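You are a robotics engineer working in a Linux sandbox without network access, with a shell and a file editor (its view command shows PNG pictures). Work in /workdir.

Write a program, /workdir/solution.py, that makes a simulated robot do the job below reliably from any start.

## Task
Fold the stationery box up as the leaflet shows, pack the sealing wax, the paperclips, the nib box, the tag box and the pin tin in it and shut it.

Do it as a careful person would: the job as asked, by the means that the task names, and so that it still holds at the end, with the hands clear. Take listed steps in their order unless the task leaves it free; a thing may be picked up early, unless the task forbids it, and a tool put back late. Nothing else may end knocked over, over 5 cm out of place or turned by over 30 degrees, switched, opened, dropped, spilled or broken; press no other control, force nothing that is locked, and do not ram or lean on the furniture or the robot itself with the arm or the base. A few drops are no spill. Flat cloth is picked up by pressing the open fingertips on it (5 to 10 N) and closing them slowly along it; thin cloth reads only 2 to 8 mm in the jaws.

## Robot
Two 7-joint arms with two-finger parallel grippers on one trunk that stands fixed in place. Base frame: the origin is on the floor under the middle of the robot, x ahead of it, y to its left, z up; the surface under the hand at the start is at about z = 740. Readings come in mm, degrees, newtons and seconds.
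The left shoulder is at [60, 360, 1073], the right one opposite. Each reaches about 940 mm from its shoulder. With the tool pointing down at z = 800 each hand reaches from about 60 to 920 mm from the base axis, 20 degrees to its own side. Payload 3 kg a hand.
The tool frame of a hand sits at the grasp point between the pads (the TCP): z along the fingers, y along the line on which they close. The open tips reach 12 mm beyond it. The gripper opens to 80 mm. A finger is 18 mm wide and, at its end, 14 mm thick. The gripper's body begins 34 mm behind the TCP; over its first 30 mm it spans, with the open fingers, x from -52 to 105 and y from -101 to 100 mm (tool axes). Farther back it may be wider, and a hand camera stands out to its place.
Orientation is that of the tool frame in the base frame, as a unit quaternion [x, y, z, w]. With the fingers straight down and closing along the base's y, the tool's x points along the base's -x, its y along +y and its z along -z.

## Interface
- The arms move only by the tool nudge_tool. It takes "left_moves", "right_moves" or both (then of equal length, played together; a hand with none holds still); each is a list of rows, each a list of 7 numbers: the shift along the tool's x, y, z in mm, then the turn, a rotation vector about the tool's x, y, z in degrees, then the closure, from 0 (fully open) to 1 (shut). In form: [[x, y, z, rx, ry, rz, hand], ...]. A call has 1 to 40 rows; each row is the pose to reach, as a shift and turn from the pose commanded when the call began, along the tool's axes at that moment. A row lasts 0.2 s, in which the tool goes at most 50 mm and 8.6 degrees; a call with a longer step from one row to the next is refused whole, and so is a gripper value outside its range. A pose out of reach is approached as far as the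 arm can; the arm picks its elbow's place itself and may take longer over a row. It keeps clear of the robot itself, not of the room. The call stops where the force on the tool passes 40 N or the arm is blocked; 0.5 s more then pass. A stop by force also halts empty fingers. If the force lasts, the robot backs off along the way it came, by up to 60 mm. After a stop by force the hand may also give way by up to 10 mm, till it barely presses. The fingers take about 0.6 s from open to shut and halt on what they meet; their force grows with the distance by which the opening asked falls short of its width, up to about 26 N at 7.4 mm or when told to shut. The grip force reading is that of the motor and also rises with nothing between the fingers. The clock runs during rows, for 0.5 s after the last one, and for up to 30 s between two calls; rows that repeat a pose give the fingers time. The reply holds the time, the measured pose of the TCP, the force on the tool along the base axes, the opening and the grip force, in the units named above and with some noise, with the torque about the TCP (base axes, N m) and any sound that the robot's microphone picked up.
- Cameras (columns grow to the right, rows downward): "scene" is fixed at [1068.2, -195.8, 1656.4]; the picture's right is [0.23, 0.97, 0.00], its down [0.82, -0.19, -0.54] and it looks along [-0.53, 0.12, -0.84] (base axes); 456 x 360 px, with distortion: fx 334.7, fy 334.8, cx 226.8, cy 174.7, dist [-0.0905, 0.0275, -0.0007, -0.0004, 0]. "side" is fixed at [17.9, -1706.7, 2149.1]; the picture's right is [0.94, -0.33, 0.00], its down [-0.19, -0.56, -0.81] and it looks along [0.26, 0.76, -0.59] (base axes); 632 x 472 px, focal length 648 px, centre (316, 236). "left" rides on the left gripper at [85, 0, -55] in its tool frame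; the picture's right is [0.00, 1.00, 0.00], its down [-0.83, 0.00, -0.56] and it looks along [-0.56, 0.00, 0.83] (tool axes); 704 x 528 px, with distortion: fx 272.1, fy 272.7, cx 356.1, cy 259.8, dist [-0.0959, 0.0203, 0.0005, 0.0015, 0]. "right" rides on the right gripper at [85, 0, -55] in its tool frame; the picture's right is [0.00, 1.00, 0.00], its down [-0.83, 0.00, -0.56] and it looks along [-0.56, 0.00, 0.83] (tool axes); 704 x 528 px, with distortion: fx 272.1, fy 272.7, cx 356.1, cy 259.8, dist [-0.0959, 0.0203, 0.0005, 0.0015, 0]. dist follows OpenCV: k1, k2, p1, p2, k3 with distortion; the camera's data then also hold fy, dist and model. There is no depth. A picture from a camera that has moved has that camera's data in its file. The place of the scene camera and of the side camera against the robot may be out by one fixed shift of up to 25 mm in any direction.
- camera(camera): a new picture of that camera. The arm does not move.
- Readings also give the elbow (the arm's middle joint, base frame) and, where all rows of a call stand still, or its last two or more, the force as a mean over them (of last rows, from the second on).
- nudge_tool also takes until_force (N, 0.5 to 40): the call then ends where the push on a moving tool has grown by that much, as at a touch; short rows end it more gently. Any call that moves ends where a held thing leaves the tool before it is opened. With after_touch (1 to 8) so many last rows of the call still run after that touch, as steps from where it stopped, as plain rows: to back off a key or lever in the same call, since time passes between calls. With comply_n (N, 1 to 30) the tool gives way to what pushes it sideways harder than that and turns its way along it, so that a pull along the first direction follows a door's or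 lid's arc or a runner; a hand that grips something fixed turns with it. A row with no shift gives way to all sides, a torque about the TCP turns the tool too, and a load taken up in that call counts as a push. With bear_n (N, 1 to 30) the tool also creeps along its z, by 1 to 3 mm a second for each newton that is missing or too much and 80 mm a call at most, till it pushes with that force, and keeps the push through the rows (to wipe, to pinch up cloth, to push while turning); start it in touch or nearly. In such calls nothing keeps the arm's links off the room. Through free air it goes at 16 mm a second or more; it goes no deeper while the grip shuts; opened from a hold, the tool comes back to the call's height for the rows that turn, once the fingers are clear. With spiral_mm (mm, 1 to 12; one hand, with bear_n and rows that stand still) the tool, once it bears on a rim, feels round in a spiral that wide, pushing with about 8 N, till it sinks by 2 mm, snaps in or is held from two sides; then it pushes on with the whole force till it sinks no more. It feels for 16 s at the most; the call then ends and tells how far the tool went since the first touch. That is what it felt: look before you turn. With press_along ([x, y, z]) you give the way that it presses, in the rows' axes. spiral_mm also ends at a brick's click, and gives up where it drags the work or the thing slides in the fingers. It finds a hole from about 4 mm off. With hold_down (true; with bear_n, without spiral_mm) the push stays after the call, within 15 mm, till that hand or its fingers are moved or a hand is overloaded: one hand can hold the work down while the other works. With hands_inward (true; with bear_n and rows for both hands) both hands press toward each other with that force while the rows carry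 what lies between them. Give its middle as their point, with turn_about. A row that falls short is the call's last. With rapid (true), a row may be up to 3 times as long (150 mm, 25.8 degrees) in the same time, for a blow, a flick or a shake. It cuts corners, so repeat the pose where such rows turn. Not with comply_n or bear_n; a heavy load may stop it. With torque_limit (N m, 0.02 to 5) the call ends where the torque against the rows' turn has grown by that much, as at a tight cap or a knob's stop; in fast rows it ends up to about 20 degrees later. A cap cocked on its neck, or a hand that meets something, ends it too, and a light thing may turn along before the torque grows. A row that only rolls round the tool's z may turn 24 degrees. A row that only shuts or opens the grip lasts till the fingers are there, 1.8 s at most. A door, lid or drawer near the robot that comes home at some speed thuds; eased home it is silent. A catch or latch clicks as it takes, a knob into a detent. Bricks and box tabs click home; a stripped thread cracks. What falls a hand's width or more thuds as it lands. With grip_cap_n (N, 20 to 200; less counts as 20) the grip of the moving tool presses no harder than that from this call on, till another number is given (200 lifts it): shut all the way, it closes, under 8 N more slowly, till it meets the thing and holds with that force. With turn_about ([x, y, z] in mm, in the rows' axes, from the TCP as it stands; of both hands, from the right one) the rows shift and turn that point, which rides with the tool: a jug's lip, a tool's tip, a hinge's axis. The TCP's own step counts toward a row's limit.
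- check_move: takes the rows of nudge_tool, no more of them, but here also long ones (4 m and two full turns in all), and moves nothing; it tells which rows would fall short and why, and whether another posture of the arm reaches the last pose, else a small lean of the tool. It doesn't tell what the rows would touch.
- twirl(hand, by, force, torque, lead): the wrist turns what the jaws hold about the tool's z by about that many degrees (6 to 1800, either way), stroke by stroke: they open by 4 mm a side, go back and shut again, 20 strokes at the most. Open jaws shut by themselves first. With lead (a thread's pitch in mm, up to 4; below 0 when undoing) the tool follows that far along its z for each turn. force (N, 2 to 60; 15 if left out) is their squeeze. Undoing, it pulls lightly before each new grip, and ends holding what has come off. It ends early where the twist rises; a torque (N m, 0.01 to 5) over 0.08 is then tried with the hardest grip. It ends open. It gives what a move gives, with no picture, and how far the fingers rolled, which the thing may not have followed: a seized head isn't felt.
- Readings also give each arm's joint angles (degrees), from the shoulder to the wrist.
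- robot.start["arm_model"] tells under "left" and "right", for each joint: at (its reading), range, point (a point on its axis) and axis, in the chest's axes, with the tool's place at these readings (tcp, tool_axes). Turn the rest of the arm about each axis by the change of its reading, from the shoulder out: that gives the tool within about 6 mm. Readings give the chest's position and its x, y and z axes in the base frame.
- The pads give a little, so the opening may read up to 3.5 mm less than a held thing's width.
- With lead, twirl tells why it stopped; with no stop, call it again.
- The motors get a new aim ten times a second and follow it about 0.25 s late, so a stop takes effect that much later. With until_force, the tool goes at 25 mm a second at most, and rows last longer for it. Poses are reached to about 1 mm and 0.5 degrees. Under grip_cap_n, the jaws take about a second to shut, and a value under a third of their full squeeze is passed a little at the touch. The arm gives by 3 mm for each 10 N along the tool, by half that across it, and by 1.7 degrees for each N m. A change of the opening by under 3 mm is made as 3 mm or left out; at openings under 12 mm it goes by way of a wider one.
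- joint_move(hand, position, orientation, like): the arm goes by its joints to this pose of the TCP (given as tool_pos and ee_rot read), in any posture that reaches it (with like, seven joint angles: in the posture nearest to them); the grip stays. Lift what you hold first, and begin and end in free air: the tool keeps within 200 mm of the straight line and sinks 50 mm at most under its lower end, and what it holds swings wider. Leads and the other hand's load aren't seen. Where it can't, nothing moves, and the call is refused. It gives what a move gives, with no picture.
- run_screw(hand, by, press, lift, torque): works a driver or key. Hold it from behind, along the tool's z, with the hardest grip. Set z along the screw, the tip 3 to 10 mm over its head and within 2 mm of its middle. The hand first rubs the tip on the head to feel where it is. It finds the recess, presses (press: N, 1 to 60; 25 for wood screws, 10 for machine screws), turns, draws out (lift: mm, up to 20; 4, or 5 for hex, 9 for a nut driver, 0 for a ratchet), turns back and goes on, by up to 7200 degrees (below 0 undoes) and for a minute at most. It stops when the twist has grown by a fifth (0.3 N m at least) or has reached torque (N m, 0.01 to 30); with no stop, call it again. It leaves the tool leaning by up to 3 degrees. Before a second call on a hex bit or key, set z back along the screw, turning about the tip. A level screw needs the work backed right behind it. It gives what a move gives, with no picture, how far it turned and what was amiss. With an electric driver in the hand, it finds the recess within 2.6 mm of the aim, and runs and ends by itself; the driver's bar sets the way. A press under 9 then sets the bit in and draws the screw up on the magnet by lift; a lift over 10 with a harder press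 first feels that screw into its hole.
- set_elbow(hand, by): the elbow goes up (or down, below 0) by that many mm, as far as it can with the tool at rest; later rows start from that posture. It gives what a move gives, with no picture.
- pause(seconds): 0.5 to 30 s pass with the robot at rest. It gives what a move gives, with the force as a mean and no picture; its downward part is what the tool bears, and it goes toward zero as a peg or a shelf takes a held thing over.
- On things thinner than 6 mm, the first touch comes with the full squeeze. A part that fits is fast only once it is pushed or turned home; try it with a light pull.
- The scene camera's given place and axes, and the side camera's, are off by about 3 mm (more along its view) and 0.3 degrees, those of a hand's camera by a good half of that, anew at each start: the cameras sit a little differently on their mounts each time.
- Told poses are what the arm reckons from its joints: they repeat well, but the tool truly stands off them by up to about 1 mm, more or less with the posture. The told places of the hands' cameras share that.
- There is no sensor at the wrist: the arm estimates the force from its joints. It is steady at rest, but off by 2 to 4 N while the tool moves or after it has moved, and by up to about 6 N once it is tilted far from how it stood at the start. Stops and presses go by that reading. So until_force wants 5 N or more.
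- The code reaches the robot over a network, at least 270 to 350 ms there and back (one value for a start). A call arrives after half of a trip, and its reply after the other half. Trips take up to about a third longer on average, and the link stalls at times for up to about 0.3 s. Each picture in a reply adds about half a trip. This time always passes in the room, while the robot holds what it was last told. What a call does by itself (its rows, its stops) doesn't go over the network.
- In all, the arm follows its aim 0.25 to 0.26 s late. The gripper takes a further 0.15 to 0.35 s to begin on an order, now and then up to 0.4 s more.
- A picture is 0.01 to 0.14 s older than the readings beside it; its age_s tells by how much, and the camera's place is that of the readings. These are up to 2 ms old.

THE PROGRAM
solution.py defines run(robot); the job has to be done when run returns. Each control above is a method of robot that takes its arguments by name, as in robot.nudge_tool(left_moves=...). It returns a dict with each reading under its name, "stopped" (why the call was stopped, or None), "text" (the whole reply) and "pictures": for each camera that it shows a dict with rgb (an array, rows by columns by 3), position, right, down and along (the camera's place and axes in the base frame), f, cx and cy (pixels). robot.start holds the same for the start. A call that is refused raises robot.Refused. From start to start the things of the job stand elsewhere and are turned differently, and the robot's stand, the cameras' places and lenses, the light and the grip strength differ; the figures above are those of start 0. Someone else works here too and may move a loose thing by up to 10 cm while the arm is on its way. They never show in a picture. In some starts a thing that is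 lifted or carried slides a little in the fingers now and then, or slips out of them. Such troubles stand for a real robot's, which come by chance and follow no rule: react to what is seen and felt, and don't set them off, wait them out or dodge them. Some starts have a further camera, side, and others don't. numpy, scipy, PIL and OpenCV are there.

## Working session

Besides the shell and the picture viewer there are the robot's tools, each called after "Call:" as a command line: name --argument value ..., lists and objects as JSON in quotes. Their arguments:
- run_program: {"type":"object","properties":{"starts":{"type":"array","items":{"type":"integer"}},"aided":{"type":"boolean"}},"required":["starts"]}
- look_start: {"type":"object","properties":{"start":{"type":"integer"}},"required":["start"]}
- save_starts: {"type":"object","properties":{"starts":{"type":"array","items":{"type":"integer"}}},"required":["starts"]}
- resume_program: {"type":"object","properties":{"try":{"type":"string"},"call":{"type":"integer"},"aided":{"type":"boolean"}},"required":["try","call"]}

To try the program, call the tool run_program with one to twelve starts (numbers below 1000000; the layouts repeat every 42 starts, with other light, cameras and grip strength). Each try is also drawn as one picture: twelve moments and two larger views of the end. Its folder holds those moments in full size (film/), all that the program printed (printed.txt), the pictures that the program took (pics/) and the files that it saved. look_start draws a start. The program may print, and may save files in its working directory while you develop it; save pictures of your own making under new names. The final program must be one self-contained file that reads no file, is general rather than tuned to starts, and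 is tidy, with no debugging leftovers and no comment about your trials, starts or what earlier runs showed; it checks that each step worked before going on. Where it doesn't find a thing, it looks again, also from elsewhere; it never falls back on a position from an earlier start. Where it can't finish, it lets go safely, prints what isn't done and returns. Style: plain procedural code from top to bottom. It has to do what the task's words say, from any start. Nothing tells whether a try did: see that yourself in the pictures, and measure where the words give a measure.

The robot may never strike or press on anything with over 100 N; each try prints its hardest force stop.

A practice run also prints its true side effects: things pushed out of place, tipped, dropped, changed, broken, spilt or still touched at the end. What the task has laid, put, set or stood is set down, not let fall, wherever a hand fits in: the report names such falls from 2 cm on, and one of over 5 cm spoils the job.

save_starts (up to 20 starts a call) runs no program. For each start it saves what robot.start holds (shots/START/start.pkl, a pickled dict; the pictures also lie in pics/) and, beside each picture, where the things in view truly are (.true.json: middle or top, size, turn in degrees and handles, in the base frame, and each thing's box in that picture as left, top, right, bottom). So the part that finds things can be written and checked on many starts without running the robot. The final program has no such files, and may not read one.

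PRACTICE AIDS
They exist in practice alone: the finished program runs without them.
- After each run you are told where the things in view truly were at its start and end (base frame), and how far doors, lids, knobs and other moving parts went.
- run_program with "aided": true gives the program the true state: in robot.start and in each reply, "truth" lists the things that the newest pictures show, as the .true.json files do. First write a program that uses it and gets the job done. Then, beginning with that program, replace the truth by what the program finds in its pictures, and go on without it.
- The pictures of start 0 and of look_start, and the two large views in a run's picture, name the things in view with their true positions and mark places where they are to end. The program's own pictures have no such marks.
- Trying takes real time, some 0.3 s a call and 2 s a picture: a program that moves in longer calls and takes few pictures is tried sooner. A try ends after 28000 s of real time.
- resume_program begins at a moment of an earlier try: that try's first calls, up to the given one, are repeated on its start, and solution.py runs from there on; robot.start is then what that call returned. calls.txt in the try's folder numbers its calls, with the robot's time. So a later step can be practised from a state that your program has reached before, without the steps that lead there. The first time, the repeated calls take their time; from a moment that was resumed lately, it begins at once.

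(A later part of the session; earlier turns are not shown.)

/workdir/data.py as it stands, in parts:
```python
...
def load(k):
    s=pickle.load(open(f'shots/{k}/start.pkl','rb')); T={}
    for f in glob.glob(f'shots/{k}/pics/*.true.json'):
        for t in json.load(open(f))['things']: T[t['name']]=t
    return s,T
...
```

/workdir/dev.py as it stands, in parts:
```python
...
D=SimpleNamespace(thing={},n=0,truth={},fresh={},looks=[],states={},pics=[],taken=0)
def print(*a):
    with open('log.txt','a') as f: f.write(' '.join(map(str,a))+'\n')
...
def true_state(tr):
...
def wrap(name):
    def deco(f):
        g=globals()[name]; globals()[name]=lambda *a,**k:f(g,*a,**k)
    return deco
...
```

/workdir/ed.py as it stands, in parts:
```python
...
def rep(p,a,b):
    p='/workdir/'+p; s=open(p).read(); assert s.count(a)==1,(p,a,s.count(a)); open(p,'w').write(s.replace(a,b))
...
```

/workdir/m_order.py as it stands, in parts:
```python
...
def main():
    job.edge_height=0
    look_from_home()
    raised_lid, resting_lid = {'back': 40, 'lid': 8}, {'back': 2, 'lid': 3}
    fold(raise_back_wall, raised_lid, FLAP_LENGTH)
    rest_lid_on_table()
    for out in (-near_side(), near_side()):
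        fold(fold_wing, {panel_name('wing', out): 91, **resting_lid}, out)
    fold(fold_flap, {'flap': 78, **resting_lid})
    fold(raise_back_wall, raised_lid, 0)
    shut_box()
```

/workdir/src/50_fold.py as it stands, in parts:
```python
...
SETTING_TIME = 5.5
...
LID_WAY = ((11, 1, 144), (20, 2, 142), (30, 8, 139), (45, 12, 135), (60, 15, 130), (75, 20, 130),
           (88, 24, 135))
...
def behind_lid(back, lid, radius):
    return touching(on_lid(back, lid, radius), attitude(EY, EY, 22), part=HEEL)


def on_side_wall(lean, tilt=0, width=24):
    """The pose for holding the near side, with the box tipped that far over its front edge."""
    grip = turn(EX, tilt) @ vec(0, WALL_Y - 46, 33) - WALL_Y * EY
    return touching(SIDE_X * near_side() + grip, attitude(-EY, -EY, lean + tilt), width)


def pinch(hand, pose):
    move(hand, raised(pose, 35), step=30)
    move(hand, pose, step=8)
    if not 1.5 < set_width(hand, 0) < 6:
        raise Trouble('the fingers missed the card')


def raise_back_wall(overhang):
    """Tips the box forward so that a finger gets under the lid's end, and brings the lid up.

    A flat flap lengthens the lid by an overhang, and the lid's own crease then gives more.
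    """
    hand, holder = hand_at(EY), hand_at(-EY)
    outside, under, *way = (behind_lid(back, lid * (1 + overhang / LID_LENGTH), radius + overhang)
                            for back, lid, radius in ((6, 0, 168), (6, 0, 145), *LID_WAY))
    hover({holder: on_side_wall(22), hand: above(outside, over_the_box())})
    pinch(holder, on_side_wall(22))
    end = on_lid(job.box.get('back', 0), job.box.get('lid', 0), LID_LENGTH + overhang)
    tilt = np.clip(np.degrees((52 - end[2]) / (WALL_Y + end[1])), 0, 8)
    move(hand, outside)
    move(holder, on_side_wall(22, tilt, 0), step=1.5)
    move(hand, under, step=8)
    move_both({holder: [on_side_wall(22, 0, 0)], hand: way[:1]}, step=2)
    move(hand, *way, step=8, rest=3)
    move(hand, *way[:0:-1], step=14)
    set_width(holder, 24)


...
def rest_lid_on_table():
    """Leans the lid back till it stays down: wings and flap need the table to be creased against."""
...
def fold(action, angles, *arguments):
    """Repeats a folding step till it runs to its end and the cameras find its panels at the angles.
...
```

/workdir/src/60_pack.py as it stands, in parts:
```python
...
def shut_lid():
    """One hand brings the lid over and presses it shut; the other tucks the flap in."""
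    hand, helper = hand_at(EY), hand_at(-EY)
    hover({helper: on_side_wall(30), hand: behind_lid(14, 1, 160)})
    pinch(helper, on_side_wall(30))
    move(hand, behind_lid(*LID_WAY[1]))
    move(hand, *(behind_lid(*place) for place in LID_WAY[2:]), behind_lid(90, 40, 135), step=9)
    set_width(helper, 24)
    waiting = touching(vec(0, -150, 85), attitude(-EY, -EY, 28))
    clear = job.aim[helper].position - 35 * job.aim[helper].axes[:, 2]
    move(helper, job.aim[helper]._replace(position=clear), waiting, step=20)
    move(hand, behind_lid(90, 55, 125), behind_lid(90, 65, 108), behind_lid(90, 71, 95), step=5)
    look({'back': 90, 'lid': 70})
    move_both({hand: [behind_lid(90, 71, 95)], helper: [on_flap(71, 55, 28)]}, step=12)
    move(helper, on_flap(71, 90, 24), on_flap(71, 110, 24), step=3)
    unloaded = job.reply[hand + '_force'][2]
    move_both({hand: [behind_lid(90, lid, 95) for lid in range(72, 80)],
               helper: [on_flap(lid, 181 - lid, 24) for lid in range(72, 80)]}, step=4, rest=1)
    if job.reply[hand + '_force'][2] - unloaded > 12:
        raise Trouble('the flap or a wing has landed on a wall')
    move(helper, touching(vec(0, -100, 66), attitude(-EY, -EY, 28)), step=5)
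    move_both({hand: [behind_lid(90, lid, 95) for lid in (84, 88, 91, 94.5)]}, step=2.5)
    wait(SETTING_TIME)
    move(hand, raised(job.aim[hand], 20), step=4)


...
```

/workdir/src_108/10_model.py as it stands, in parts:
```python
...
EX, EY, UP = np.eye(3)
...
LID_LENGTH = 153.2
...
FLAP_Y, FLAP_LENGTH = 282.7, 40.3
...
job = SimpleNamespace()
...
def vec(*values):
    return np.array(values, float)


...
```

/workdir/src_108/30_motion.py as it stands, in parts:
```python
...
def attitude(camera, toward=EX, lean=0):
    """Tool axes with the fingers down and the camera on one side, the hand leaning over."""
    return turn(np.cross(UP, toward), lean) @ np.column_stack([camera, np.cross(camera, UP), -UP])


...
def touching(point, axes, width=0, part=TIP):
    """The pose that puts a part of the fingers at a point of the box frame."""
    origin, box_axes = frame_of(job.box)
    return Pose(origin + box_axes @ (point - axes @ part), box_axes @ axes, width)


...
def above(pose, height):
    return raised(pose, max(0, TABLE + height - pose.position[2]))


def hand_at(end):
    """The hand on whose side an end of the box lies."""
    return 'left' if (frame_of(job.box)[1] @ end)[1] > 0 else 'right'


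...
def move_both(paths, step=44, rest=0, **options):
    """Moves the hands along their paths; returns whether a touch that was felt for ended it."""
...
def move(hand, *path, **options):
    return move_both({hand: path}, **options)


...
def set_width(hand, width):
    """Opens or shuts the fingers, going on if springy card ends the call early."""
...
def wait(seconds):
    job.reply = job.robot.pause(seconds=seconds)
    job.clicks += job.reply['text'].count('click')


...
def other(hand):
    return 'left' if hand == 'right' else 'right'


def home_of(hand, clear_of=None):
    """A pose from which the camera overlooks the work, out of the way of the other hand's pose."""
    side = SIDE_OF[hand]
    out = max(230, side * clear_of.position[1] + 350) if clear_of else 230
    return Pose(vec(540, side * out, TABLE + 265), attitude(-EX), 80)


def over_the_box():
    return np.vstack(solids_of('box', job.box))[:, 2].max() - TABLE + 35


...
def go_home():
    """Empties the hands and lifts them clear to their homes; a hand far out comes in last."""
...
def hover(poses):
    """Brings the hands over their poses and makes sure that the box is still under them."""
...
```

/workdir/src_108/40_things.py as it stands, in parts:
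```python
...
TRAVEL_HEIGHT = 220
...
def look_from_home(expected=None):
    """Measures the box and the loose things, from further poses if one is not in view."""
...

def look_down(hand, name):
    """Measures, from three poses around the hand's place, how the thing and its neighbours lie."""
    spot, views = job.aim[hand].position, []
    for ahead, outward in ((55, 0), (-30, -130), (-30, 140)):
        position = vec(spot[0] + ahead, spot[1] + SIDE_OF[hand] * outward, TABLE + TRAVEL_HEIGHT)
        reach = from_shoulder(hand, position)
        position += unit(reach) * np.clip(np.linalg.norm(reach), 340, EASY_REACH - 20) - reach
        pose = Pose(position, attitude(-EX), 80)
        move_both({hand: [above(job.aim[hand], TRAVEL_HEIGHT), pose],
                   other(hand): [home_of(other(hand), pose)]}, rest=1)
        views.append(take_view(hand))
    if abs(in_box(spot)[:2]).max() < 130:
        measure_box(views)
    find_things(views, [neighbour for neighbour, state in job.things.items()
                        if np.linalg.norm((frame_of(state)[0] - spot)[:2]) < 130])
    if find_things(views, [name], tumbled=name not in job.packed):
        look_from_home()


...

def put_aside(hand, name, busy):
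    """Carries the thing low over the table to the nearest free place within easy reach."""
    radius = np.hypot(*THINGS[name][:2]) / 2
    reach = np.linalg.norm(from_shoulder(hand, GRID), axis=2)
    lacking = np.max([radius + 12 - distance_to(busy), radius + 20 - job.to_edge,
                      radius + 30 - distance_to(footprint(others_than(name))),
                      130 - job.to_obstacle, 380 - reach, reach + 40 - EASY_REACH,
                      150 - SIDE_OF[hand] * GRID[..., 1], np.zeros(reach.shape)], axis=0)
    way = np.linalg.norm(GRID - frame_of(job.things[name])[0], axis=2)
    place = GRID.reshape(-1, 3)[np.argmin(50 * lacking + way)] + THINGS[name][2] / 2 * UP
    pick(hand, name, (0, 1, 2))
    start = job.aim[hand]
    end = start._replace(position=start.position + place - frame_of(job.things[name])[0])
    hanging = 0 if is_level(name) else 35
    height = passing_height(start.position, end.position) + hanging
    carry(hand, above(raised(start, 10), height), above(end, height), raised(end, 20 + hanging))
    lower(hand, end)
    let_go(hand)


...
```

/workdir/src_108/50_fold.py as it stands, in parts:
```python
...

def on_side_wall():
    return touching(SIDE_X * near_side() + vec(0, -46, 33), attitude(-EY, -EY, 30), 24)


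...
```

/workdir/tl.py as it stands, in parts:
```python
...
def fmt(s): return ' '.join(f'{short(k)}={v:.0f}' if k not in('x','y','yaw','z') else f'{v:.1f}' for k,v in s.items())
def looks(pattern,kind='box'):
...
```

```bash
cd /workdir && awk '/MARK 250/{f=1} f{print} /MARK 303/{exit}' runs/113_start376/log.txt | cut -c1-200; for s in 335 338 342 344 349 353 358 362 372; do echo "## $s"; grep "attempt>raise_back_wall" runs/113_start$s/log.txt | sed -n 4,7p | cut -c1-200; done
```

```text
MARK 250 543s fold [-2 17  1] [16 -1  0]
  251 549s raise_front_wall>hover |l [0.6 50.3 89.1] F[-1 -1  0] w80 |r [13.3 -192.8 88.0] F[0 0 0] | 
LOOK 253 639.9 -69.8 5.5 ERR -0.1 2.0 -0.3 0.2s
  254 552s raise_front_wall>press |l [0.3 50.0 8.4] F[ 0 -1  1] w80 | 
  255 555s raise_front_wall>press |l [0.7 49.5 4.9] F[-4  2 17] w80 | be-=82 be+=83
  256 557s raise_front_wall>press |l [0.8 49.4 4.8] F[-7  3 23] w80 | 
  257 560s raise_front_wall>square_sides |r [131.3 -62.4 36.6] F[-2  2 -1] | 
  258 563s raise_front_wall>square_sides |r [111.5 -62.1 36.6] F[ 2  0 -2] | side+=90
  259 565s raise_front_wall>square_sides |r [131.3 -62.3 83.8] F[ 0  2 -1] | side+=87
  260 569s raise_front_wall>square_sides |r [-133.0 -62.4 36.5] F[0 1 1] | 
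  261 572s raise_front_wall>square_sides |r [-112.7 -62.2 36.3] F[-3  2  1] | side-=88
  262 574s raise_front_wall>square_sides |r [-132.5 -62.8 83.2] F[-3  1  0] | 
  263 576s attempt>raise_front_wall |r [12.9 -192.6 69.5] F[-1  0 -1] | 
  264 578s lift_edge>reach_edge |r [13.2 -198.7 11.9] F[ 0 -1  0] | 
  265 580s lift_edge>reach_edge |r [13.1 -198.6 3.7] F[-1  0  0] | 
  266 583s raise_front_wall>lift_edge |r [14.1 -192.2 4.0] F[ -2 -13   2] | 642.0 -72.6 5.6
  267 584s raise_front_wall>lift_edge |r [14.2 -192.0 4.0] F[ -2 -13   2] | 
  268 588s raise_front_wall>lift_edge |r [13.9 -164.5 51.2] F[-1 -5  2] | front=2 roll=47 inner=15
  269 589s raise_front_wall>lift_edge |r [13.3 -172.1 59.8] F[-1  0  0] | front=-0 roll=20 inner=-0
LOOK 271 640.9 -70.6 5.5 roll=19 ERR -1.1 1.2 -0.2 roll=-1 0.4s
  272 594s attempt>raise_front_wall |r [-0.1 -196.4 8.8] F[-1  0  0] | 
  273 603s attempt>raise_front_wall |r [0.1 -79.6 77.1] F[-1 -1  1] | fe-=89 fe+=89 front=82 roll=36 inner=6
  274 608s attempt>raise_front_wall |r [0.4 -47.6 37.2] F[-2  4  8] | side+=90 fe+=91 front=89 roll=98 inner=30
  275 610s raise_front_wall>wait |l [1.6 50.0 4.9] F[-2  1 21] w80 |r [0.5 -48.0 36.7] F[-2  4  7] | fe+=90 inner=31
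  276 613s attempt>raise_front_wall |r [-0.0 -69.9 109.9] F[-2  2 -1] | side+=87 fe-=87 front=50 roll=54 inner=14
  277 618s look_from_home>go_home |l [-70.4 309.5 253.2] F[-1 -2 -1] w80 |r [-115.6 -148.7 252.9] F[0 0 0] w80 | fe+=85
  278 619s look_from_home>go_home |l [-70.6 309.3 253.0] F[-1 -2 -1] w80 |r [-115.6 -148.6 252.9] F[0 0 0] w80 | 
LOOK 280 640.3 -71.3 5.5 front=49 roll=53 inner=17 ERR -0.8 0.6 0.0 front=-0 roll=-1 inner=2 0.6s
MARK 280 619s fold [-4 19  2] [ 3 12  1]
  281 625s lock_inner_wall>hover |l [-0.1 104.8 88.2] F[-2  0  0] w29 |r [-0.0 -139.3 112.6] F[-1  0  1] w60 | 
LOOK 283 641.5 -71.7 5.6 ERR 0.5 0.3 -0.1 0.2s
  284 628s lock_inner_wall>press |l [-0.2 105.4 9.0] F[ 0 -2  1] w29 | 
  285 631s lock_inner_wall>press |l [1.3 105.0 5.4] F[-1 -1 10] w29 | 
  286 633s attempt>lock_inner_wall |r [-2.5 -138.7 86.2] F[-2 -1  1] w60 | 
  287 635s lock_inner_wall>squeeze |r [-1.8 -116.9 75.2] F[-1 -2  1] w60 | front=54 roll=69 inner=17
  288 637s lock_inner_wall>squeeze |r [-1.8 -96.9 68.0] F[-1 -3  1] w60 | fe+=87 front=69 roll=72
  289 639s lock_inner_wall>squeeze |r [-1.5 -76.1 52.7] F[-1 -2  4] w60 | fe-=90 fe+=92 front=86 roll=76 inner=18
  290 641s lock_inner_wall>squeeze |r [-2.0 -71.5 41.4] F[ 0 -1  4] w55 | fe-=91 front=88 roll=87 inner=22
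  291 643s lock_inner_wall>squeeze |r [-1.5 -69.7 31.3] F[0 0 5] w47 | fe+=90 roll=97 inner=28
  292 644s lock_inner_wall>squeeze |r [-0.6 -69.2 21.1] F[-1  2  5] w32 | fe-=90 inner=45
  293 646s lock_inner_wall>squeeze |r [-0.2 -72.1 18.1] F[1 0 5] w24 | inner=58
  294 649s lock_inner_wall>squeeze |r [-0.4 -73.7 18.0] F[1 4 5] w20 | roll=94 inner=66
  295 652s lock_inner_wall>squeeze |r [-0.3 -76.7 19.0] F[-2  1  8] w14 | roll=75 inner=96
  296 657s lock_inner_wall>squeeze |r [-0.4 -78.4 18.2] F[-2 -6  6] w10 | front=90 roll=73 inner=107
  297 662s lock_inner_wall>squeeze |r [-0.3 -76.1 17.5] F[-1  2  4] w12 | roll=71
  298 667s lock_inner_wall>squeeze |r [-0.7 -78.3 16.8] F[-1 -6  4] w10 | roll=80 inner=100
   ! 298 ['heard: click, click']
  299 670s lock_inner_wall>set_width |r [-0.1 -78.2 17.6] F[ 0 -1  1] w28 g0 | 
  300 675s look_from_home>go_home |l [-69.9 311.7 252.5] F[ 0 -3  0] w80 |r [-116.2 -148.2 253.0] F[1 0 0] w80 | 
  301 676s look_from_home>go_home |l [-70.0 311.6 252.3] F[ 0 -3  0] w80 |r [-116.2 -148.2 253.0] F[1 0 0] w80 | 
LOOK 303 640.9 -71.6 5.4 front=90 roll=80 inner=99 ERR -1.2 0.3 -0.1 front=1 roll=0 inner=-0 0.7s
MARK 303 676s fold [-7 21  2] [9 6 0]
## 335
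  321 701s attempt>raise_back_wall |l [-1.2 319.3 44.1] F[0 1 2] |r [-95.6 -46.2 33.1] F[-2 -2  1] w3 | lid=8
  322 710s attempt>raise_back_wall |l [-2.0 105.5 210.2] F[-1  1  2] | be-=88 lid=27
  323 714s attempt>raise_back_wall |l [-2.1 12.2 201.9] F[1 0 1] | be-=90
  324 721s attempt>raise_back_wall |l [-0.8 305.2 82.2] F[-1 -1  2] | be-=86 lid=11
## 338
  274 606s attempt>raise_back_wall |l [96.3 -46.9 33.8] F[ 0 -3  1] w3 |r [-0.5 317.5 45.2] F[1 0 1] | lid=8
  275 615s attempt>raise_back_wall |r [1.1 104.2 211.2] F[-1  1  2] | be+=88 lid=29 flap=2
  276 619s attempt>raise_back_wall |r [1.7 10.3 202.7] F[-1  0  2] | be+=90 lid=26
  277 626s attempt>raise_back_wall |r [0.6 304.0 83.7] F[-1 -2  0] | be+=85 lid=12
## 342
  278 613s attempt>raise_back_wall |l [96.8 -45.8 33.7] F[ 1 -3  0] w3 |r [-0.4 317.9 45.6] F[-1  3 -3] | lid=8
  279 622s attempt>raise_back_wall |r [-0.5 104.4 212.0] F[-1  3 -1] | be+=88 lid=19
  280 626s attempt>raise_back_wall |r [-0.5 11.0 203.5] F[ 0  3 -1] | be+=90 lid=26
  281 632s attempt>raise_back_wall |r [-0.7 304.8 83.6] F[ 1  1 -1] | be+=85 lid=8
## 344
  255 580s attempt>raise_back_wall |l [1.0 318.2 45.3] F[-1  2  0] |r [-96.2 -45.7 33.0] F[ 1 -1  0] w3 | side-=90 lid=8
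  256 589s attempt>raise_back_wall |l [-0.1 104.0 210.4] F[0 1 1] | be-=88 lid=33 flap=2
  257 593s attempt>raise_back_wall |l [-0.4 10.6 202.3] F[0 1 2] | be-=89 lid=31
  258 600s attempt>raise_back_wall |l [1.3 304.5 83.7] F[0 0 2] | be-=86 lid=14
## 349
  247 563s attempt>raise_back_wall |l [-0.5 318.0 45.1] F[-1  3 -1] |r [-96.6 -45.6 33.2] F[ 1 -2  2] w3 | side-=90 lid=8
  248 572s attempt>raise_back_wall |l [0.9 103.6 211.5] F[-1  5  0] | be-=88 lid=25 flap=2
  249 576s attempt>raise_back_wall |l [1.1 10.7 202.7] F[-1  3  0] | be-=90 lid=26
  250 582s attempt>raise_back_wall |l [0.4 304.8 83.2] F[-2  2  1] | be-=86 lid=10
## 353
  266 603s attempt>raise_back_wall |l [-2.1 318.0 44.5] F[0 1 0] |r [-96.3 -45.7 33.4] F[ 0 -1 -1] w3 | lid=7
  267 612s attempt>raise_back_wall |l [-1.4 104.2 210.5] F[0 1 0] | be-=88 lid=23
  268 616s attempt>raise_back_wall |l [-1.0 11.1 201.8] F[1 1 1] | 572.8 -72.7 0.2 be-=90 lid=26
  269 622s attempt>raise_back_wall |l [-1.0 305.1 82.9] F[ 0 -2  1] | be-=87 lid=10
## 358
  320 728s attempt>raise_back_wall |l [-0.5 318.1 44.4] F[ 2  1 -3] |r [-96.1 -46.3 33.2] F[1 0 1] w3 | lid=7
  321 737s attempt>raise_back_wall |l [-0.2 103.5 209.5] F[0 0 0] | be-=88 lid=35 flap=2
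  322 741s attempt>raise_back_wall |l [0.4 9.7 200.8] F[0 2 1] | be-=89
  323 748s attempt>raise_back_wall |l [-0.7 304.3 82.7] F[0 0 3] | be-=87 lid=16
## 362
  257 581s attempt>raise_back_wall |l [0.1 318.5 44.8] F[ 1  2 -1] |r [-96.2 -45.7 33.8] F[ 1 -2  2] w3 | lid=8
  258 590s attempt>raise_back_wall |l [-0.1 104.9 210.2] F[0 1 0] | be-=88 lid=26
  259 594s attempt>raise_back_wall |l [-0.3 10.4 200.7] F[0 2 0] | be-=90
  260 601s attempt>raise_back_wall |l [-0.1 305.6 83.0] F[ 0  0 -1] | be-=86 lid=11
## 372
  278 618s attempt>raise_back_wall |l [0.2 318.6 45.0] F[-2  1 -1] |r [-96.0 -45.6 33.0] F[-1  1 -2] w3 | lid=8
  279 627s attempt>raise_back_wall |l [-0.1 104.1 209.7] F[-1  0  1] | be-=88 lid=33 flap=2
  280 631s attempt>raise_back_wall |l [-0.7 10.9 201.2] F[-1  1  2] | be-=89 lid=32
  281 637s attempt>raise_back_wall |l [0.1 304.6 83.0] F[-2 -1  3] | be-=86 lid=15
```

```bash
cd /workdir && ls runs/113_start376 runs/113_start376/film | head -40; cat src/10_model.py | sed -n 1,176p
```

```text
runs/113_start376:
calls.txt
film
film.png
joints.txt
log.txt
looks.pkl
pics
printed.txt
solution.py
states.pkl

runs/113_start376/film:
00_0s.png
01_38s.png
02_75s.png
03_112s.png
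04_162s.png
05_228s.png
06_286s.png
07_405s.png
08_563s.png
09_698s.png
10_816s.png
11_934s.png
"""Folds the stationery box, packs the five things in it and shuts it.

The hand cameras find the table, the blank and the things. Things that lie in
the way are put aside and the blank is slid square in front of the robot. One
hand then holds the card while the other folds it. Card springs back, so each
crease is bent further than it is to stand. After every step both cameras
measure the box again, and a step that did not take is repeated.

Box frame: the origin is on the table under the middle of the box's floor, y
runs toward the lid and z up. Lengths are in mm, angles in degrees.
"""
from collections import namedtuple
from contextlib import suppress
from functools import partial
from itertools import product
from types import SimpleNamespace

import cv2
import numpy as np
from scipy import ndimage
from scipy.spatial import ConvexHull
from scipy.spatial.transform import Rotation

EX, EY, UP = np.eye(3)
SIDE_OF = {'left': 1, 'right': -1}
TABLE = 740.0
CARD = 2.8

# Hinge lines and panel lengths of the flat blank.
SIDE_X, SIDE_LENGTH = 96.5, 48.5
EAR_Y = 78.1
WALL_Y, WALL_LENGTH = 81.5, 48.1
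ROLL_WIDTH = 6.7
LID_LENGTH = 153.2
WING_X, WING_LENGTH = 92.0, 40.0
FLAP_Y, FLAP_LENGTH = 282.7, 40.3

# name: parent, a point of the hinge, the way out from the hinge, outline.
# Names that end in + or - are the mirrored panels at positive and negative x.
PANELS = {
    'floor': (None, (0, 0), (0, 1), [(96.5, -81.5), (96.5, 81.5)]),
    'front': ('floor', (0, -81.5), (0, -1), [(97, -81.5), (97, -129.7)]),
    'roll': ('front', (0, -129.7), (0, -1), [(95, -129.7), (95, -136.4)]),
    'inner': ('roll', (0, -136.4), (0, -1), [(94, -136.4), (91, -182.5)]),
    'back': ('floor', (0, 81.5), (0, 1), [(97, 81.5), (97, 129.5)]),
    'lid': ('back', (0, 129.5), (0, 1), [(92, 129.5), (92, 282.7)]),
    'flap': ('lid', (0, 282.7), (0, 1), [(87, 282.7), (75.5, 323)]),
    'side+': ('floor', (96.5, 0), (1, 0),
              [(96.5, -78.1), (145, -78.1), (145, 78.1), (96.5, 78.1)]),
    'front ear+': ('side+', (0, -78.1), (0, -1),
                   [(99, -78.1), (143, -78.1), (143, -119), (133, -138), (100, -138)]),
    'back ear+': ('side+', (0, 78.1), (0, 1),
                  [(99, 78.1), (143, 78.1), (143, 115), (133, 134), (100, 134)]),
    'tab+': ('inner', (0, -182.5), (0, -1),
             [(35, -182.5), (71, -182.5), (70, -185.5), (36, -185.5)]),
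    'wing+': ('lid', (92, 0), (1, 0),
              [(92, 136), (101, 139), (110, 146), (120, 158), (132, 180), (132, 261), (92, 276)]),
}

# name: length, width, height.
THINGS = {
    'sealing wax': (90, 40, 18),
    'paperclips': (60, 40, 20),
    'nib box': (55, 36, 18),
    'tag box': (70, 38, 18),
    'pin tin': (44, 44, 20),
}

# The hand in its own axes: a finger's corners from its pad, and the spans of palm and camera.
FINGER = ((9, 0, 12), (9, 14, 12), (10.5, 23, -17), (10.5, 26, -36), (10.5, 0, -36))
BLOCKS = (((-21, 21), (-101, 101), (-36, -60)), ((-52, 105), (-30, 30), (-49, -80)))

Pose = namedtuple('Pose', 'position axes width')
Grip = namedtuple('Grip', 'score room size pose')

job = SimpleNamespace()


class Trouble(Exception):
    """A step did not go as it should."""


class Slip(Trouble):
    """A move ended because the fingers lost their hold."""


# ---------------------------------------------------------------- geometry

def vec(*values):
    return np.array(values, float)


def unit(v):
    return v / np.linalg.norm(v)


def cos_sin(angle):
    return np.cos(np.radians(angle)), np.sin(np.radians(angle))


def turn(axis, angle):
    return cv2.Rodrigues(np.radians(angle) * np.array(axis, float))[0]


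def panel_name(kind, out):
    return kind + ('+' if out[0] > 0 else '-')


def all_panels():
    """The panels of the whole blank: name, parent, hinge point, hinge axis, corners."""
    panels = []
    for name, (parent, hinge, out, outline) in PANELS.items():
        paired = name.endswith('+')
        if not paired:
            outline = outline + [(-x, y) for x, y in outline]
        for sign, mark in ((1, '+'), (-1, '-'))[:1 + paired]:
            corners = np.array([(sign * x, y, z) for x, y in outline for z in (0, CARD)])
            panels.append((name.replace('+', mark), parent and parent.replace('+', mark),
                           vec(sign * hinge[0], hinge[1], CARD / 2),
                           np.cross(vec(sign * out[0], out[1], 0), UP), corners))
    return panels


BLANK = all_panels()


def frame_of(state):
    """The origin and axes of the box, or the middle and axes of a thing."""
    axes = turn(UP, state['yaw']) @ turn(EY, state.get('pitch', 0)) @ turn(EX, state.get('bank', 0))
    return vec(state['x'], state['y'], TABLE + state.get('z', 0)), axes


def in_base(state, points):
    origin, axes = frame_of(state)
    return origin + np.array(points) @ axes.T


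def in_box(points):
    origin, axes = frame_of(job.box)
    return (points - origin) @ axes


def solids_of(name, state):
    """The corners, in the base frame, of the convex solids that make up the box or a thing."""
    if name in THINGS:
        if name == 'pin tin':
            outline = [cos_sin(angle) for angle in range(0, 360, 15)]
        else:
            outline = [(1, 1), (1, -1), (-1, -1), (-1, 1)]
        return [in_base(state, [vec(x, y, z) * THINGS[name] / 2 for x, y in outline for z in (-1, 1)])]
    frames, solids = {None: frame_of(state)}, []
    for panel, parent, hinge, axis, corners in BLANK:
        origin, axes = frames[parent]
        folded = axes @ turn(axis, state.get(panel, 0))
        frames[panel] = origin + (axes - folded) @ hinge, folded
        solids.append(frames[panel][0] + corners @ folded.T)
    return solids


def hand_solids(pose):
    """The corners of the two fingers, the palm and the camera."""
    fingers = [[(front * x, side * (pose.width / 2 + y), z) for x, y, z in FINGER for front in (-1, 1)]
               for side in (-1, 1)]
    blocks = [list(product(*spans)) for spans in BLOCKS]
    return [pose.position + np.array(solid) @ pose.axes.T for solid in fingers + blocks]


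def room_between(solids, obstacles):
    """How far the solids keep at least from the obstacles' hulls; below 0 if they overlap."""
    def beyond(one, another):
        planes = another.equations
        return (one.points @ planes[:, :3].T + planes[:, 3]).min(axis=0).max()

    return min(max(beyond(hull, obstacle), beyond(obstacle, hull))
               for hull in map(ConvexHull, solids) for obstacle in obstacles)
```

```bash
cd /workdir
python - <<'EOF'
import pickle,glob
for d in sorted(glob.glob('runs/113_*')):
    L=pickle.load(open(d+'/looks.pkl','rb'))
    o=[]
    for l in L:
        if l['kind']!='box': continue
        t=l['true']
        if t.get('back ear+',0)>50 or t.get('back ear-',0)>50:
            o.append(f"{l['n']}:{t.get('back ear+',-1):.0f}/{t.get('back ear-',-1):.0f}({t.get('side+',-1):.0f}/{t.get('side-',-1):.0f})")
    print(d[-3:],' '.join(o[:7]))
EOF
```

```text
329 227:88/84(81/80) 244:85/84(87/86) 256:85/84(-1/-1) 279:-1/84(-1/89) 295:-1/86(-1/90) 374:-1/86(-1/90) 391:88/86(89/90)
335 258:87/86(81/81) 276:87/86(88/86) 288:87/86(-1/-1) 314:-1/86(-1/89) 332:87/86(89/90) 343:86/86(89/90) 354:86/86(89/90)
336 195:85/86(82/80) 212:85/85(88/87) 224:85/85(-1/-1) 249:-1/85(-1/89) 310:-1/86(-1/90) 327:85/86(89/90) 414:-1/86(-1/90)
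338 215:84/85(81/79) 232:84/85(87/88) 244:84/85(-1/-1) 267:84/-1(89/-1) 285:85/85(90/89) 296:84/85(90/89) 307:84/85(90/89)
342 217:85/86(79/79) 235:85/83(87/87) 247:85/83(-1/-1) 271:85/-1(89/-1) 289:85/86(90/89) 301:85/86(90/89) 311:85/86(90/89)
344 195:88/85(80/81) 213:83/85(88/86) 225:83/85(-1/-1) 248:-1/85(-1/89) 266:88/86(89/90) 277:88/84(-1/90) 287:88/84(-1/90)
349 187:86/86(78/81) 205:85/86(87/87) 217:85/86(-1/-1) 240:-1/86(-1/89) 258:86/86(89/90) 270:85/86(-1/90) 281:85/86(-1/90)
353 205:86/87(80/81) 223:85/87(88/87) 235:85/87(-1/-1) 259:-1/86(-1/89) 277:86/87(89/90) 289:86/86(-1/90) 300:86/86(89/90)
358 260:85/87(80/81) 278:84/85(88/87) 290:84/85(-1/-1) 313:-1/85(-1/89) 331:85/87(89/90) 343:85/87(89/90) 354:85/87(89/90)
362 197:86/86(80/81) 215:86/85(88/87) 227:86/85(-1/-1) 250:-1/85(-1/89) 268:86/86(89/90) 280:85/86(-1/90) 291:85/86(-1/90)
372 218:87/86(79/82) 236:87/86(87/87) 248:87/86(-1/-1) 271:-1/86(-1/89) 289:87/86(89/90) 301:86/86(89/90) 312:86/86(89/90)
376 253:86/86(81/80) 271:83/81(87/87) 283:83/81(-1/-1) 306:-1/81(-1/89) 324:-1/82(-1/90) 342:-1/82(-1/90) 360:-1/82(-1/90)
```

```bash
cd /workdir && cat ed.py m_order.py && cp -r src src_113 && python - <<'EOF'
from ed import *
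rep(F,'''def on_side_wall(lean, tilt=0, width=24):''','''def on_side_wall(tilt=0, width=24):''')
rep(F,'''attitude(-EY, -EY, lean + tilt), width)''','''attitude(-EY, -EY, 30 + tilt), width)''')
rep(F,'''def raise_back_wall(overhang):''','''def square_back_ears():
    """Bends the back ears in once more, as they jam the back wall if they reach over its crease."""
    hand, holder = hand_at(EY), hand_at(-EY)
    paths = [[touching(x * out + vec(0, y, 32), attitude(EY, EY, 22))
              for x, y in ((44, 104), (44, 62), (63, 52))] for out in (EX, -EX)]
    hover({holder: on_side_wall(), hand: paths[0][0]})
    pinch(holder, on_side_wall())
    for path in paths:
        move(hand, path[0], step=20)
        move(hand, *path, step=5)
        wait(SETTING_TIME)
        move(hand, *path[::-1], step=10)
    set_width(holder, 24)


def raise_back_wall(overhang):''')
rep(F,'''    outside, under, *way = (behind_lid(back, lid * (1 + overhang / LID_LENGTH), radius + overhang)
                            for back, lid, radius in ((6, 0, 168), (6, 0, 145), *LID_WAY))
    hover({holder: on_side_wall(22), hand: above(outside, over_the_box())})
    pinch(holder, on_side_wall(22))
''','''    outside, under, *way = (
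        behind_lid(back, lid * (1 + overhang / LID_LENGTH), radius + overhang * (back < 70))
        for back, lid, radius in ((6, 0, 168), (6, 0, 145), *LID_WAY))
    hover({holder: on_side_wall(), hand: above(outside, over_the_box())})
    pinch(holder, on_side_wall())
''')
rep(F,'on_side_wall(22, tilt, 0)','on_side_wall(tilt, 0)')
rep(F,'on_side_wall(22, 0, 0)','on_side_wall(0, 0)')
rep(F,'''    raised_lid, resting_lid =''','''    fold(square_back_ears, {'back ear+': 88, 'back ear-': 88})
    raised_lid, resting_lid =''')
s=open(P).read().replace('on_side_wall(30)','on_side_wall()'); open(P,'w').write(s)
rep(T,'''        move_both({hand: [above(job.aim[hand], TRAVEL_HEIGHT), pose],
                   other(hand): [home_of(other(hand), pose)]}, rest=1)
''','''        with suppress(Trouble):
            move_both({hand: [above(job.aim[hand], TRAVEL_HEIGHT), pose],
                       other(hand): [home_of(other(hand), pose)]}, rest=1)
''')
rep(T,'''    look_down(hand, name)


def room_for''','''    look_down(hand, name)
    go_home()


def room_for''')
rep(T,'''name, busy)
        go_home()
''','''name, busy)
''')
EOF
for d in runs/113_start3{35,38,42,44,49,53,58,62,72}; do grep "MARK.*down" $d/log.txt | tail -5 | sed 's/.*down//' | tr '\n' '|'; echo; done; awk '/MARK 405/{f=1} f{print} /MARK 481/{exit}' runs/113_start353/log.txt | grep -E "^DO|THINGS|SEEN|   [=~]|LOOK"
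```

```text
def sub(p,a,b,new):
    p='/workdir/'+p; s=open(p).read(); i=s.index(a); j=s.index(b,i) if b else len(s); open(p,'w').write(s[:i]+new+s[j:])
def rep(p,a,b):
    p='/workdir/'+p; s=open(p).read(); assert s.count(a)==1,(p,a,s.count(a)); open(p,'w').write(s.replace(a,b))
M,V,MO,T,B,F,P,R=['src/'+n+'.py' for n in '10_model 20_vision 30_motion 40_things 45_blank 50_fold 60_pack 90_run'.split()]
def tr():
    job.robot.camera(camera='scene')
    s=true_state(D.fresh); print('    TRUE',fmt({k:s[k] for k in ('x','y','yaw','tilt','back','lid','flap') if k in s}),[(n[15:],D.fresh[n]['centre'][2]-740) for n in ('stationery box','stationery box lid','stationery box lid flap') if n in D.fresh])
@wrap('move_both')
def _(g,*a,**k):
    r=g(*a,**k)
    st=[f.name for f in traceback.extract_stack()]
    if 'raise_back_wall' in st[-4:] and 'hover' not in st and 'pinch' not in st: tr()
    return r
def main():
    job.edge_height=0
    look_from_home()
    raised_lid, resting_lid = {'back': 40, 'lid': 8}, {'back': 2, 'lid': 3}
    fold(raise_back_wall, raised_lid, FLAP_LENGTH)
    rest_lid_on_table()
    for out in (-near_side(), near_side()):
        fold(fold_wing, {panel_name('wing', out): 91, **resting_lid}, out)
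    fold(fold_flap, {'flap': 78, **resting_lid})
    fold(raise_back_wall, raised_lid, 0)
    shut_box()
 [ 2 14  1] [ 4 14  1]| [ 2 13  1] [15  8  0]| [26 10 -2] [ 5 -1  0]| [30 -1  0] [6 2 0]| [19 -4  0] [24 -5  1]|
 [-3 12  1] [14 19 -2]| [-4  8  1] [28  9 -2]| [ 34 -10  -1] [15  0  0]| [ 34 -17   4] [14  1  0]| [ 30 -25  -4] [ 45 -14   6]|
 [ 0 10  1] [38 -9  3]| [-1  6  1] [ 45 -13   6]| [ 32 -11   2] [ 36 -20  -2]| [ 29 -14   6] [ 37 -22  -2]| [ 27 -22  -3] [ 51 -26  16]|
 [ 4 11  1] [15  4  1]| [ 4 11  1] [21  2  0]| [35  2  0] [11 -6 -1]| [37 -7  3] [16 -8 -1]| [ 26 -10  -1] [ 35 -15   4]|
 [8 7 0] [-13   6  -4]| [8 7 0] [11 10 -2]| [40 -8  3] [3 2 0]| [ 38 -13   7] [4 4 0]| [ 30 -14  -1] [24 -7  3]|
 [ 0 16  2] [ 66 -42  -1]| [28  8 -2] [ 58 -53 -12]| [16  0  0] [ 84 -71 -20]| [28  2  0] [ 81 -70 -21]| [18 -3  0] [ 96 -82 -40]|
 [ 25 -10  -1] [ 7 13 -3]| [  7 -20  11] [ 4 11  1]| [ 45 -14   6] [0 5 1]| [ 41 -18  10] [2 6 1]| [ 39 -24  -2] [26 -9  4]|
 [ 5 10  1] [21 -4  0]| [ 5 10  1] [ 37 -16   3]| [37 -4  1] [ 32 -27  -4]| [34 -8  5] [ 34 -26  -4]| [ 26 -10  -1] [ 44 -28  12]|
 [ 4 11  1] [11  5 -1]| [ 4 11  1] [19  2 -1]| [31  2 -1] [10 -5 -1]| [33 -7  4] [10 -2  0]| [25 -9 -1] [ 26 -10   4]|
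DO 405 pack right paperclips [-1.7 -313.6 10.0]
   = 413 paperclips held [-0.4 0.5 7.6 0.0]
   = 417 paperclips free [541.0 -25.0 13.0 0.0]
LOOK 424 576.5 -68.5 0.8 ERR 0.2 0.7 0.3 0.8s
THINGS 424 paperclips [-34.3 44.4 12.8] yaw179 tilt0 err[0.6 0.5 -0.2 0.0] 0.1s
DO 424 pack left nib box [-6.9 416.9 9.0]
   = 432 nib box held [-1.4 0.4 6.6 0.0]
   = 436 nib box free [541.0 -113.0 12.0 0.0]
LOOK 443 575.8 -68.8 0.7 ERR -0.5 0.5 0.3 0.7s
THINGS 443 nib box [-34.6 -30.8 11.8] yaw179 tilt0 err[0.5 13.0 -0.2 0.0] 0.1s
DO 443 pack right nib box [-34.6 -30.8 11.8]
   = 451 nib box held [-0.6 0.4 7.2 0.0]
   = 455 nib box free [540.0 -110.0 12.0 0.0]
LOOK 462 576.5 -69.1 0.6 ERR 0.7 0.1 -0.4 0.7s
DO 462 pack left tag box [89.8 381.6 9.0]
   = 470 tag box held [-0.4 0.0 6.7 0.0]
   = 474 tag box free [626.0 -78.0 12.0 0.0]
LOOK 481 576.2 -69.0 0.7 ERR -0.0 0.3 -0.0 0.8s
THINGS 481 nib box [-37.1 -33.9 11.8] yaw1 tilt0 err[-0.5 6.6 -0.2 0.0] 0.4s
THINGS 481 tag box [49.4 -8.0 11.8] yaw1 tilt0 err[-0.4 1.7 -0.2 0.0] 0.1s
```

```bash
cd /workdir && cat > m_order.py <<'EOF'
def tr():
    job.robot.camera(camera='scene')
    s=true_state(D.fresh); print('    TRUE',fmt({k:s[k] for k in ('x','y','yaw','tilt','back','lid','back ear+','back ear-','side+','side-') if k in s}))
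@wrap('move_both')
def _(g,*a,**k):
    r=g(*a,**k)
    st=[f.name for f in traceback.extract_stack()]
    if {'raise_back_wall','square_back_ears'}&set(st[-4:]) and 'hover' not in st and 'pinch' not in st: tr()
    return r
def main():
    job.edge_height=0
    look_from_home()
    fold(square_back_ears, {'back ear+': 88, 'back ear-': 88})
    raised_lid, resting_lid = {'back': 40, 'lid': 8}, {'back': 2, 'lid': 3}
    fold(raise_back_wall, raised_lid, FLAP_LENGTH)
    rest_lid_on_table()
EOF
./build.py main=m_order.py from=108_start296:265
```

```text
(no output)
```

Call:
resume_program --try "108_start296" --call 265 --aided true

```text
start 296: the program ran to its end; ended at 745 s after 65 calls; force stops 0; side effects: none; picture: runs/114_start296/film.png
truly, at the start (base frame, mm): stationery box middle [592.0, 225.0, 741.0], turned 150.0 degrees; sealing wax middle [477.0, -208.0, 749.0], turned -53.0 degrees; stationery box inside top [592.0, 223.0, 743.0], turned 150.0 degrees; paperclips middle [641.0, -162.0, 750.0], turned 13.0 degrees; nib box middle [470.0, 564.0, 749.0], turned 7.0 degrees; tag box middle [613.0, 489.0, 749.0], turned -143.0 degrees; pin tin middle [534.0, -334.0, 750.0], turned -13.0 degrees; stationery box right front ear middle [542.0, 378.0, 741.0], turned to -0.0 degrees (shut 90.0, open 0.0); stationery box left lid wing middle [583.0, -12.0, 741.0], turned to 0.0 degrees (shut 90.0, open 0.0); stationery box right side middle [488.0, 285.0, 741.0], turned to 0.0 degrees (shut 90.0, open 0.0); stationery box wall top middle [659.0, 340.0, 741.0], turned to -0.0 degrees (shut 90.0, open 0.0); stationery box front wall middle [645.0, 317.0, 741.0], turned to -0.0 degrees (shut 90.0, open 0.0); stationery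 box inner wall middle [672.0, 363.0, 741.0], turned to 0.0 degrees (shut 90.0, open 0.0); stationery box lid flap middle [441.0, -37.0, 741.0], turned to 0.0 degrees (shut 90.0, open 0.0); stationery box lid middle [489.0, 46.0, 741.0], turned to 0.0 degrees (shut 90.0, open 0.0); stationery box left back ear middle [644.0, 74.0, 741.0], turned to 0.0 degrees (shut 90.0, open 0.0)
truly, at the end (base frame, mm): stationery box middle [563.0, 69.0, 741.0], turned 177.0 degrees; sealing wax middle [440.0, -380.0, 749.0], turned -53.0 degrees; stationery box inside top [563.0, 67.0, 743.0], turned 177.0 degrees; paperclips middle [730.0, -255.0, 750.0], turned 14.0 degrees; nib box middle [470.0, 564.0, 749.0], turned 7.0 degrees; tag box middle [613.0, 489.0, 749.0], turned -143.0 degrees; pin tin middle [534.0, -334.0, 750.0], turned -13.0 degrees; stationery box wall top middle [566.0, 147.0, 790.0], turned to 79.9 degrees (shut 90.0, open 0.0); stationery box lid flap middle [548.0, -231.0, 772.0], turned to 1.3 degrees (shut 90.0, open 0.0); stationery box front wall middle [567.0, 150.0, 766.0], turned to 89.5 degrees (shut 90.0, open 0.0); stationery box inner wall middle [566.0, 143.0, 767.0], turned to 99.1 degrees (shut 90.0, open 0.0); stationery box right front ear middle [499.0, 150.0, 766.0], turned to 89.6 degrees (shut 90.0, open 0.0); stationery box lid middle [553.0, -136.0, 756.0], turned to 5.8 degrees (shut 90.0, open 0.0); stationery box left front ear middle [634.0, 144.0, 766.0], turned to 89.6 degrees (shut 90.0, open 0.0); stationery box right lid wing middle [442.0, -134.0, 757.0], turned to 0.1 degrees (shut 90.0, open 0.0); stationery box left lid wing middle [663.0, -145.0, 757.0], turned to 0.1 degrees (shut 90.0, open 0.0)
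truly, parts that move: stationery box right front ear turns from 90 (shut) to 0 (open) degrees: -0 at the start, -26.3 to 146.4 on the way, 89.6 at the end; stationery box left lid wing turns from 90 (shut) to 0 (open) degrees: 0 at the start, 0 to 0.1 on the way, 0.1 at the end; stationery box right side turns from 90 (shut) to 0 (open) degrees: 0 at the start, 0 to 147.4 on the way, 89.9 at the end; stationery box wall top turns from 90 (shut) to 0 (open) degrees: -0 at the start, -0.1 to 98.4 on the way, 79.9 at the end; stationery box front wall turns from 90 (shut) to 0 (open) degrees: -0 at the start, -0 to 90.5 on the way, 89.5 at the end; stationery box inner wall turns from 90 (shut) to 0 (open) degrees: 0 at the start, -0.4 to 110.9 on the way, 99.1 at the end; stationery box lid flap turns from 90 (shut) to 0 (open) degrees: 0 at the start, 0 to 1.5 on the way, 1.3 at the end; stationery box lid turns from 90 (shut) to 0 (open) degrees: 0 at the start, -0.5 to 67.9 on the way, 5.8 at the end
```

```bash
cd /workdir; cut -c1-200 runs/114_start296/log.txt
```

```text
  266 594s <lambda>>_ |l [539.6 229.4 252.2] F[ 1  0 -1] w80 |r [539.4 -229.9 252.5] F[-1  1  0] w80 | 562.1 71.4 178.5 side+=89 fe-=90 fe+=90 front=90 roll=80 inner=99
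  267 596s <lambda>>_ |l [24.9 -157.9 253.4] F[-1  0 -1] w80 |r [13.8 302.5 253.6] F[ 1 -1  1] w80 | 
  268 597s <lambda>>_ |l [24.9 -157.8 253.3] F[-1  0 -1] w80 |r [13.9 302.5 253.7] F[ 1 -1  1] w80 | 
LOOK 270 561.4 72.0 178.6 ERR -0.7 0.6 0.1 0.3s
MARK 270 597s main [ 3 12  1] [14  2  0]
  271 602s <lambda>>_ |l [97.2 -45.2 89.9] F[-1 -1  0] w24 |r [44.0 104.4 89.1] F[3 1 0] | be-=86 be+=84
LOOK 273 561.6 70.7 178.3 ERR -0.5 -0.6 -0.2 0.5s
  274 606s <lambda>>_ |l [96.4 -46.1 68.1] F[0 0 1] w24 | 
  275 608s <lambda>>_ |l [96.6 -46.4 33.6] F[1 0 0] w24 | 
  276 610s <lambda>>_ |l [96.3 -46.4 33.6] F[1 1 3] w3 | 
  277 612s <lambda>>_ |r [43.9 102.8 31.9] F[1 1 1] | 
    TRUE 562.1 71.4 178.5 back=-0 lid=0 be+=84 be-=86 side+=90
  279 616s <lambda>>_ |r [62.7 50.6 32.1] F[0 0 1] | be+=152
    TRUE 561.6 71.3 178.3 back=-0 be+=152 be-=86 side+=90
  281 623s square_back_ears>wait |l [96.5 -46.8 33.5] F[1 0 3] w3 |r [62.5 50.9 32.1] F[1 0 1] | 
  282 626s <lambda>>_ |r [43.7 103.4 31.5] F[2 2 1] | be+=90
    TRUE 561.6 71.3 178.3 back=-0 lid=0 be+=90 be-=86 side+=90
  284 629s <lambda>>_ |r [-44.0 102.7 32.4] F[2 0 1] | 
    TRUE 561.6 71.3 178.3 back=-0 lid=0 be+=90 be-=86 side+=90
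  286 633s <lambda>>_ |r [-63.1 50.4 31.6] F[2 0 2] | side-=89 be-=151
    TRUE 562.0 71.6 178.5 back=-0 be+=90 be-=151 side+=90 side-=89
  288 640s square_back_ears>wait |l [96.5 -46.8 33.5] F[1 0 4] w3 |r [-63.0 50.4 31.6] F[2 0 2] | 
  289 643s <lambda>>_ |r [-44.7 101.7 32.1] F[ 2 -1  1] | be-=90
    TRUE 561.6 71.3 178.3 back=0 lid=-0 be+=90 be-=90 side+=90
  291 645s <lambda>>_ |l [96.5 -46.8 33.5] F[0 0 0] w24 | 
  292 650s <lambda>>_ |l [25.9 -159.1 253.9] F[-1 -1  0] w80 |r [12.9 301.0 253.3] F[ 1 -1  0] w80 | 
  293 651s <lambda>>_ |l [26.0 -159.0 253.8] F[-1 -1  0] w80 |r [12.9 301.0 253.0] F[ 1 -1  0] w80 | 
LOOK 295 561.3 72.0 178.4 be+=88 be-=87 ERR -0.5 0.3 -0.2 1.1s
MARK 295 651s fold [-1 16  2] [21 -6  0]
  296 658s <lambda>>_ |l [97.0 -45.9 89.2] F[ 0 -1  0] w24 |r [0.5 344.9 88.8] F[2 0 1] | 
LOOK 298 562.2 70.7 178.2 ERR 0.4 -1.0 -0.4 0.4s
  299 661s <lambda>>_ |l [96.5 -46.3 68.3] F[1 0 0] w24 | 
  300 663s <lambda>>_ |l [96.3 -45.8 32.8] F[-1  0 -1] w24 | 
  301 666s <lambda>>_ |l [96.4 -45.9 32.9] F[0 0 0] w3 | 
  302 668s <lambda>>_ |r [-0.4 344.0 23.5] F[2 0 1] | 
    TRUE 562.2 70.8 178.1 lid=-0 be+=90 side+=90
  304 670s <lambda>>_ |l [95.7 -50.2 37.0] F[ 1  1 -1] w3 | tilt=7
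    TRUE 562.1 71.9 177.7 tilt=7 lid=-0 be+=90 side+=90
  306 672s <lambda>>_ |r [-0.5 320.8 21.6] F[3 1 0] | 
    TRUE 562.7 71.8 177.6 tilt=7 lid=-0 be+=90 side+=90
  308 676s <lambda>>_ |l [96.1 -45.6 33.6] F[-1  0  1] w3 |r [-0.7 316.5 45.2] F[3 0 1] | lid=8
    TRUE 562.6 70.8 178.2 lid=8 be+=90 side+=90
  310 685s <lambda>>_ |r [0.3 106.8 189.1] F[3 1 4] | lid=42 flap=2
  311 689s <lambda>>_ |r [1.0 28.6 166.8] F[3 0 1] | lid=68
    TRUE 562.1 71.3 177.9 lid=68 be+=90 side+=90
  313 695s <lambda>>_ |r [-0.0 302.6 83.8] F[2 0 2] | lid=33
    TRUE 562.1 70.9 177.7 lid=33 be+=90 side+=90
  315 698s <lambda>>_ |l [96.2 -46.0 33.2] F[0 0 0] w24 | 
  316 703s <lambda>>_ |l [26.9 -159.2 252.0] F[-1 -1  0] w80 |r [12.3 302.6 253.3] F[0 0 2] w80 | 
  317 704s <lambda>>_ |l [27.0 -159.1 252.0] F[-1 -1  0] w80 |r [12.4 302.7 253.2] F[0 0 2] w80 | 
LOOK 319 561.6 71.6 177.6 back=32 lid=22 ERR -0.5 0.3 -0.4 lid=-11 0.7s
MARK 319 704s fold [-4 19  2] [20 -5  0]
  320 712s <lambda>>_ |l [-0.5 109.0 89.9] F[ 1 -1  0] w80 | back=23
LOOK 322 560.8 69.4 178.0 ERR -1.5 -1.7 0.4 0.8s
  323 718s <lambda>>_ |l [-0.1 114.8 16.6] F[-1 -2  2] w80 | 562.3 67.4 177.6 tilt=10 back=12 lid=26
  324 720s <lambda>>_ |l [-0.4 115.8 7.1] F[-1  0  2] w80 | lid=5
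  325 723s <lambda>>_ |l [-0.3 115.8 3.2] F[ 5 -8 23] w80 | back=0 lid=-0
  326 735s press_lid_back>wait |l [-0.6 116.1 3.2] F[ 4 -7 22] w80 |r [10.8 301.0 253.7] F[1 1 1] w80 | 
  327 743s <lambda>>_ |l [25.8 -160.8 252.1] F[-1 -1  1] w80 |r [10.5 299.4 253.2] F[ 0 -2  2] w80 | lid=6
  328 744s <lambda>>_ |l [25.8 -160.6 252.1] F[-1 -1  1] w80 |r [10.5 299.4 253.2] F[ 0 -2  2] w80 | 
LOOK 330 562.0 69.4 177.4 back=1 lid=9 ERR -0.8 0.6 0.4 lid=3 1.0s
MARK 330 744s rest_lid_on_table [ 3 12  2] [20 -5 -1]
```

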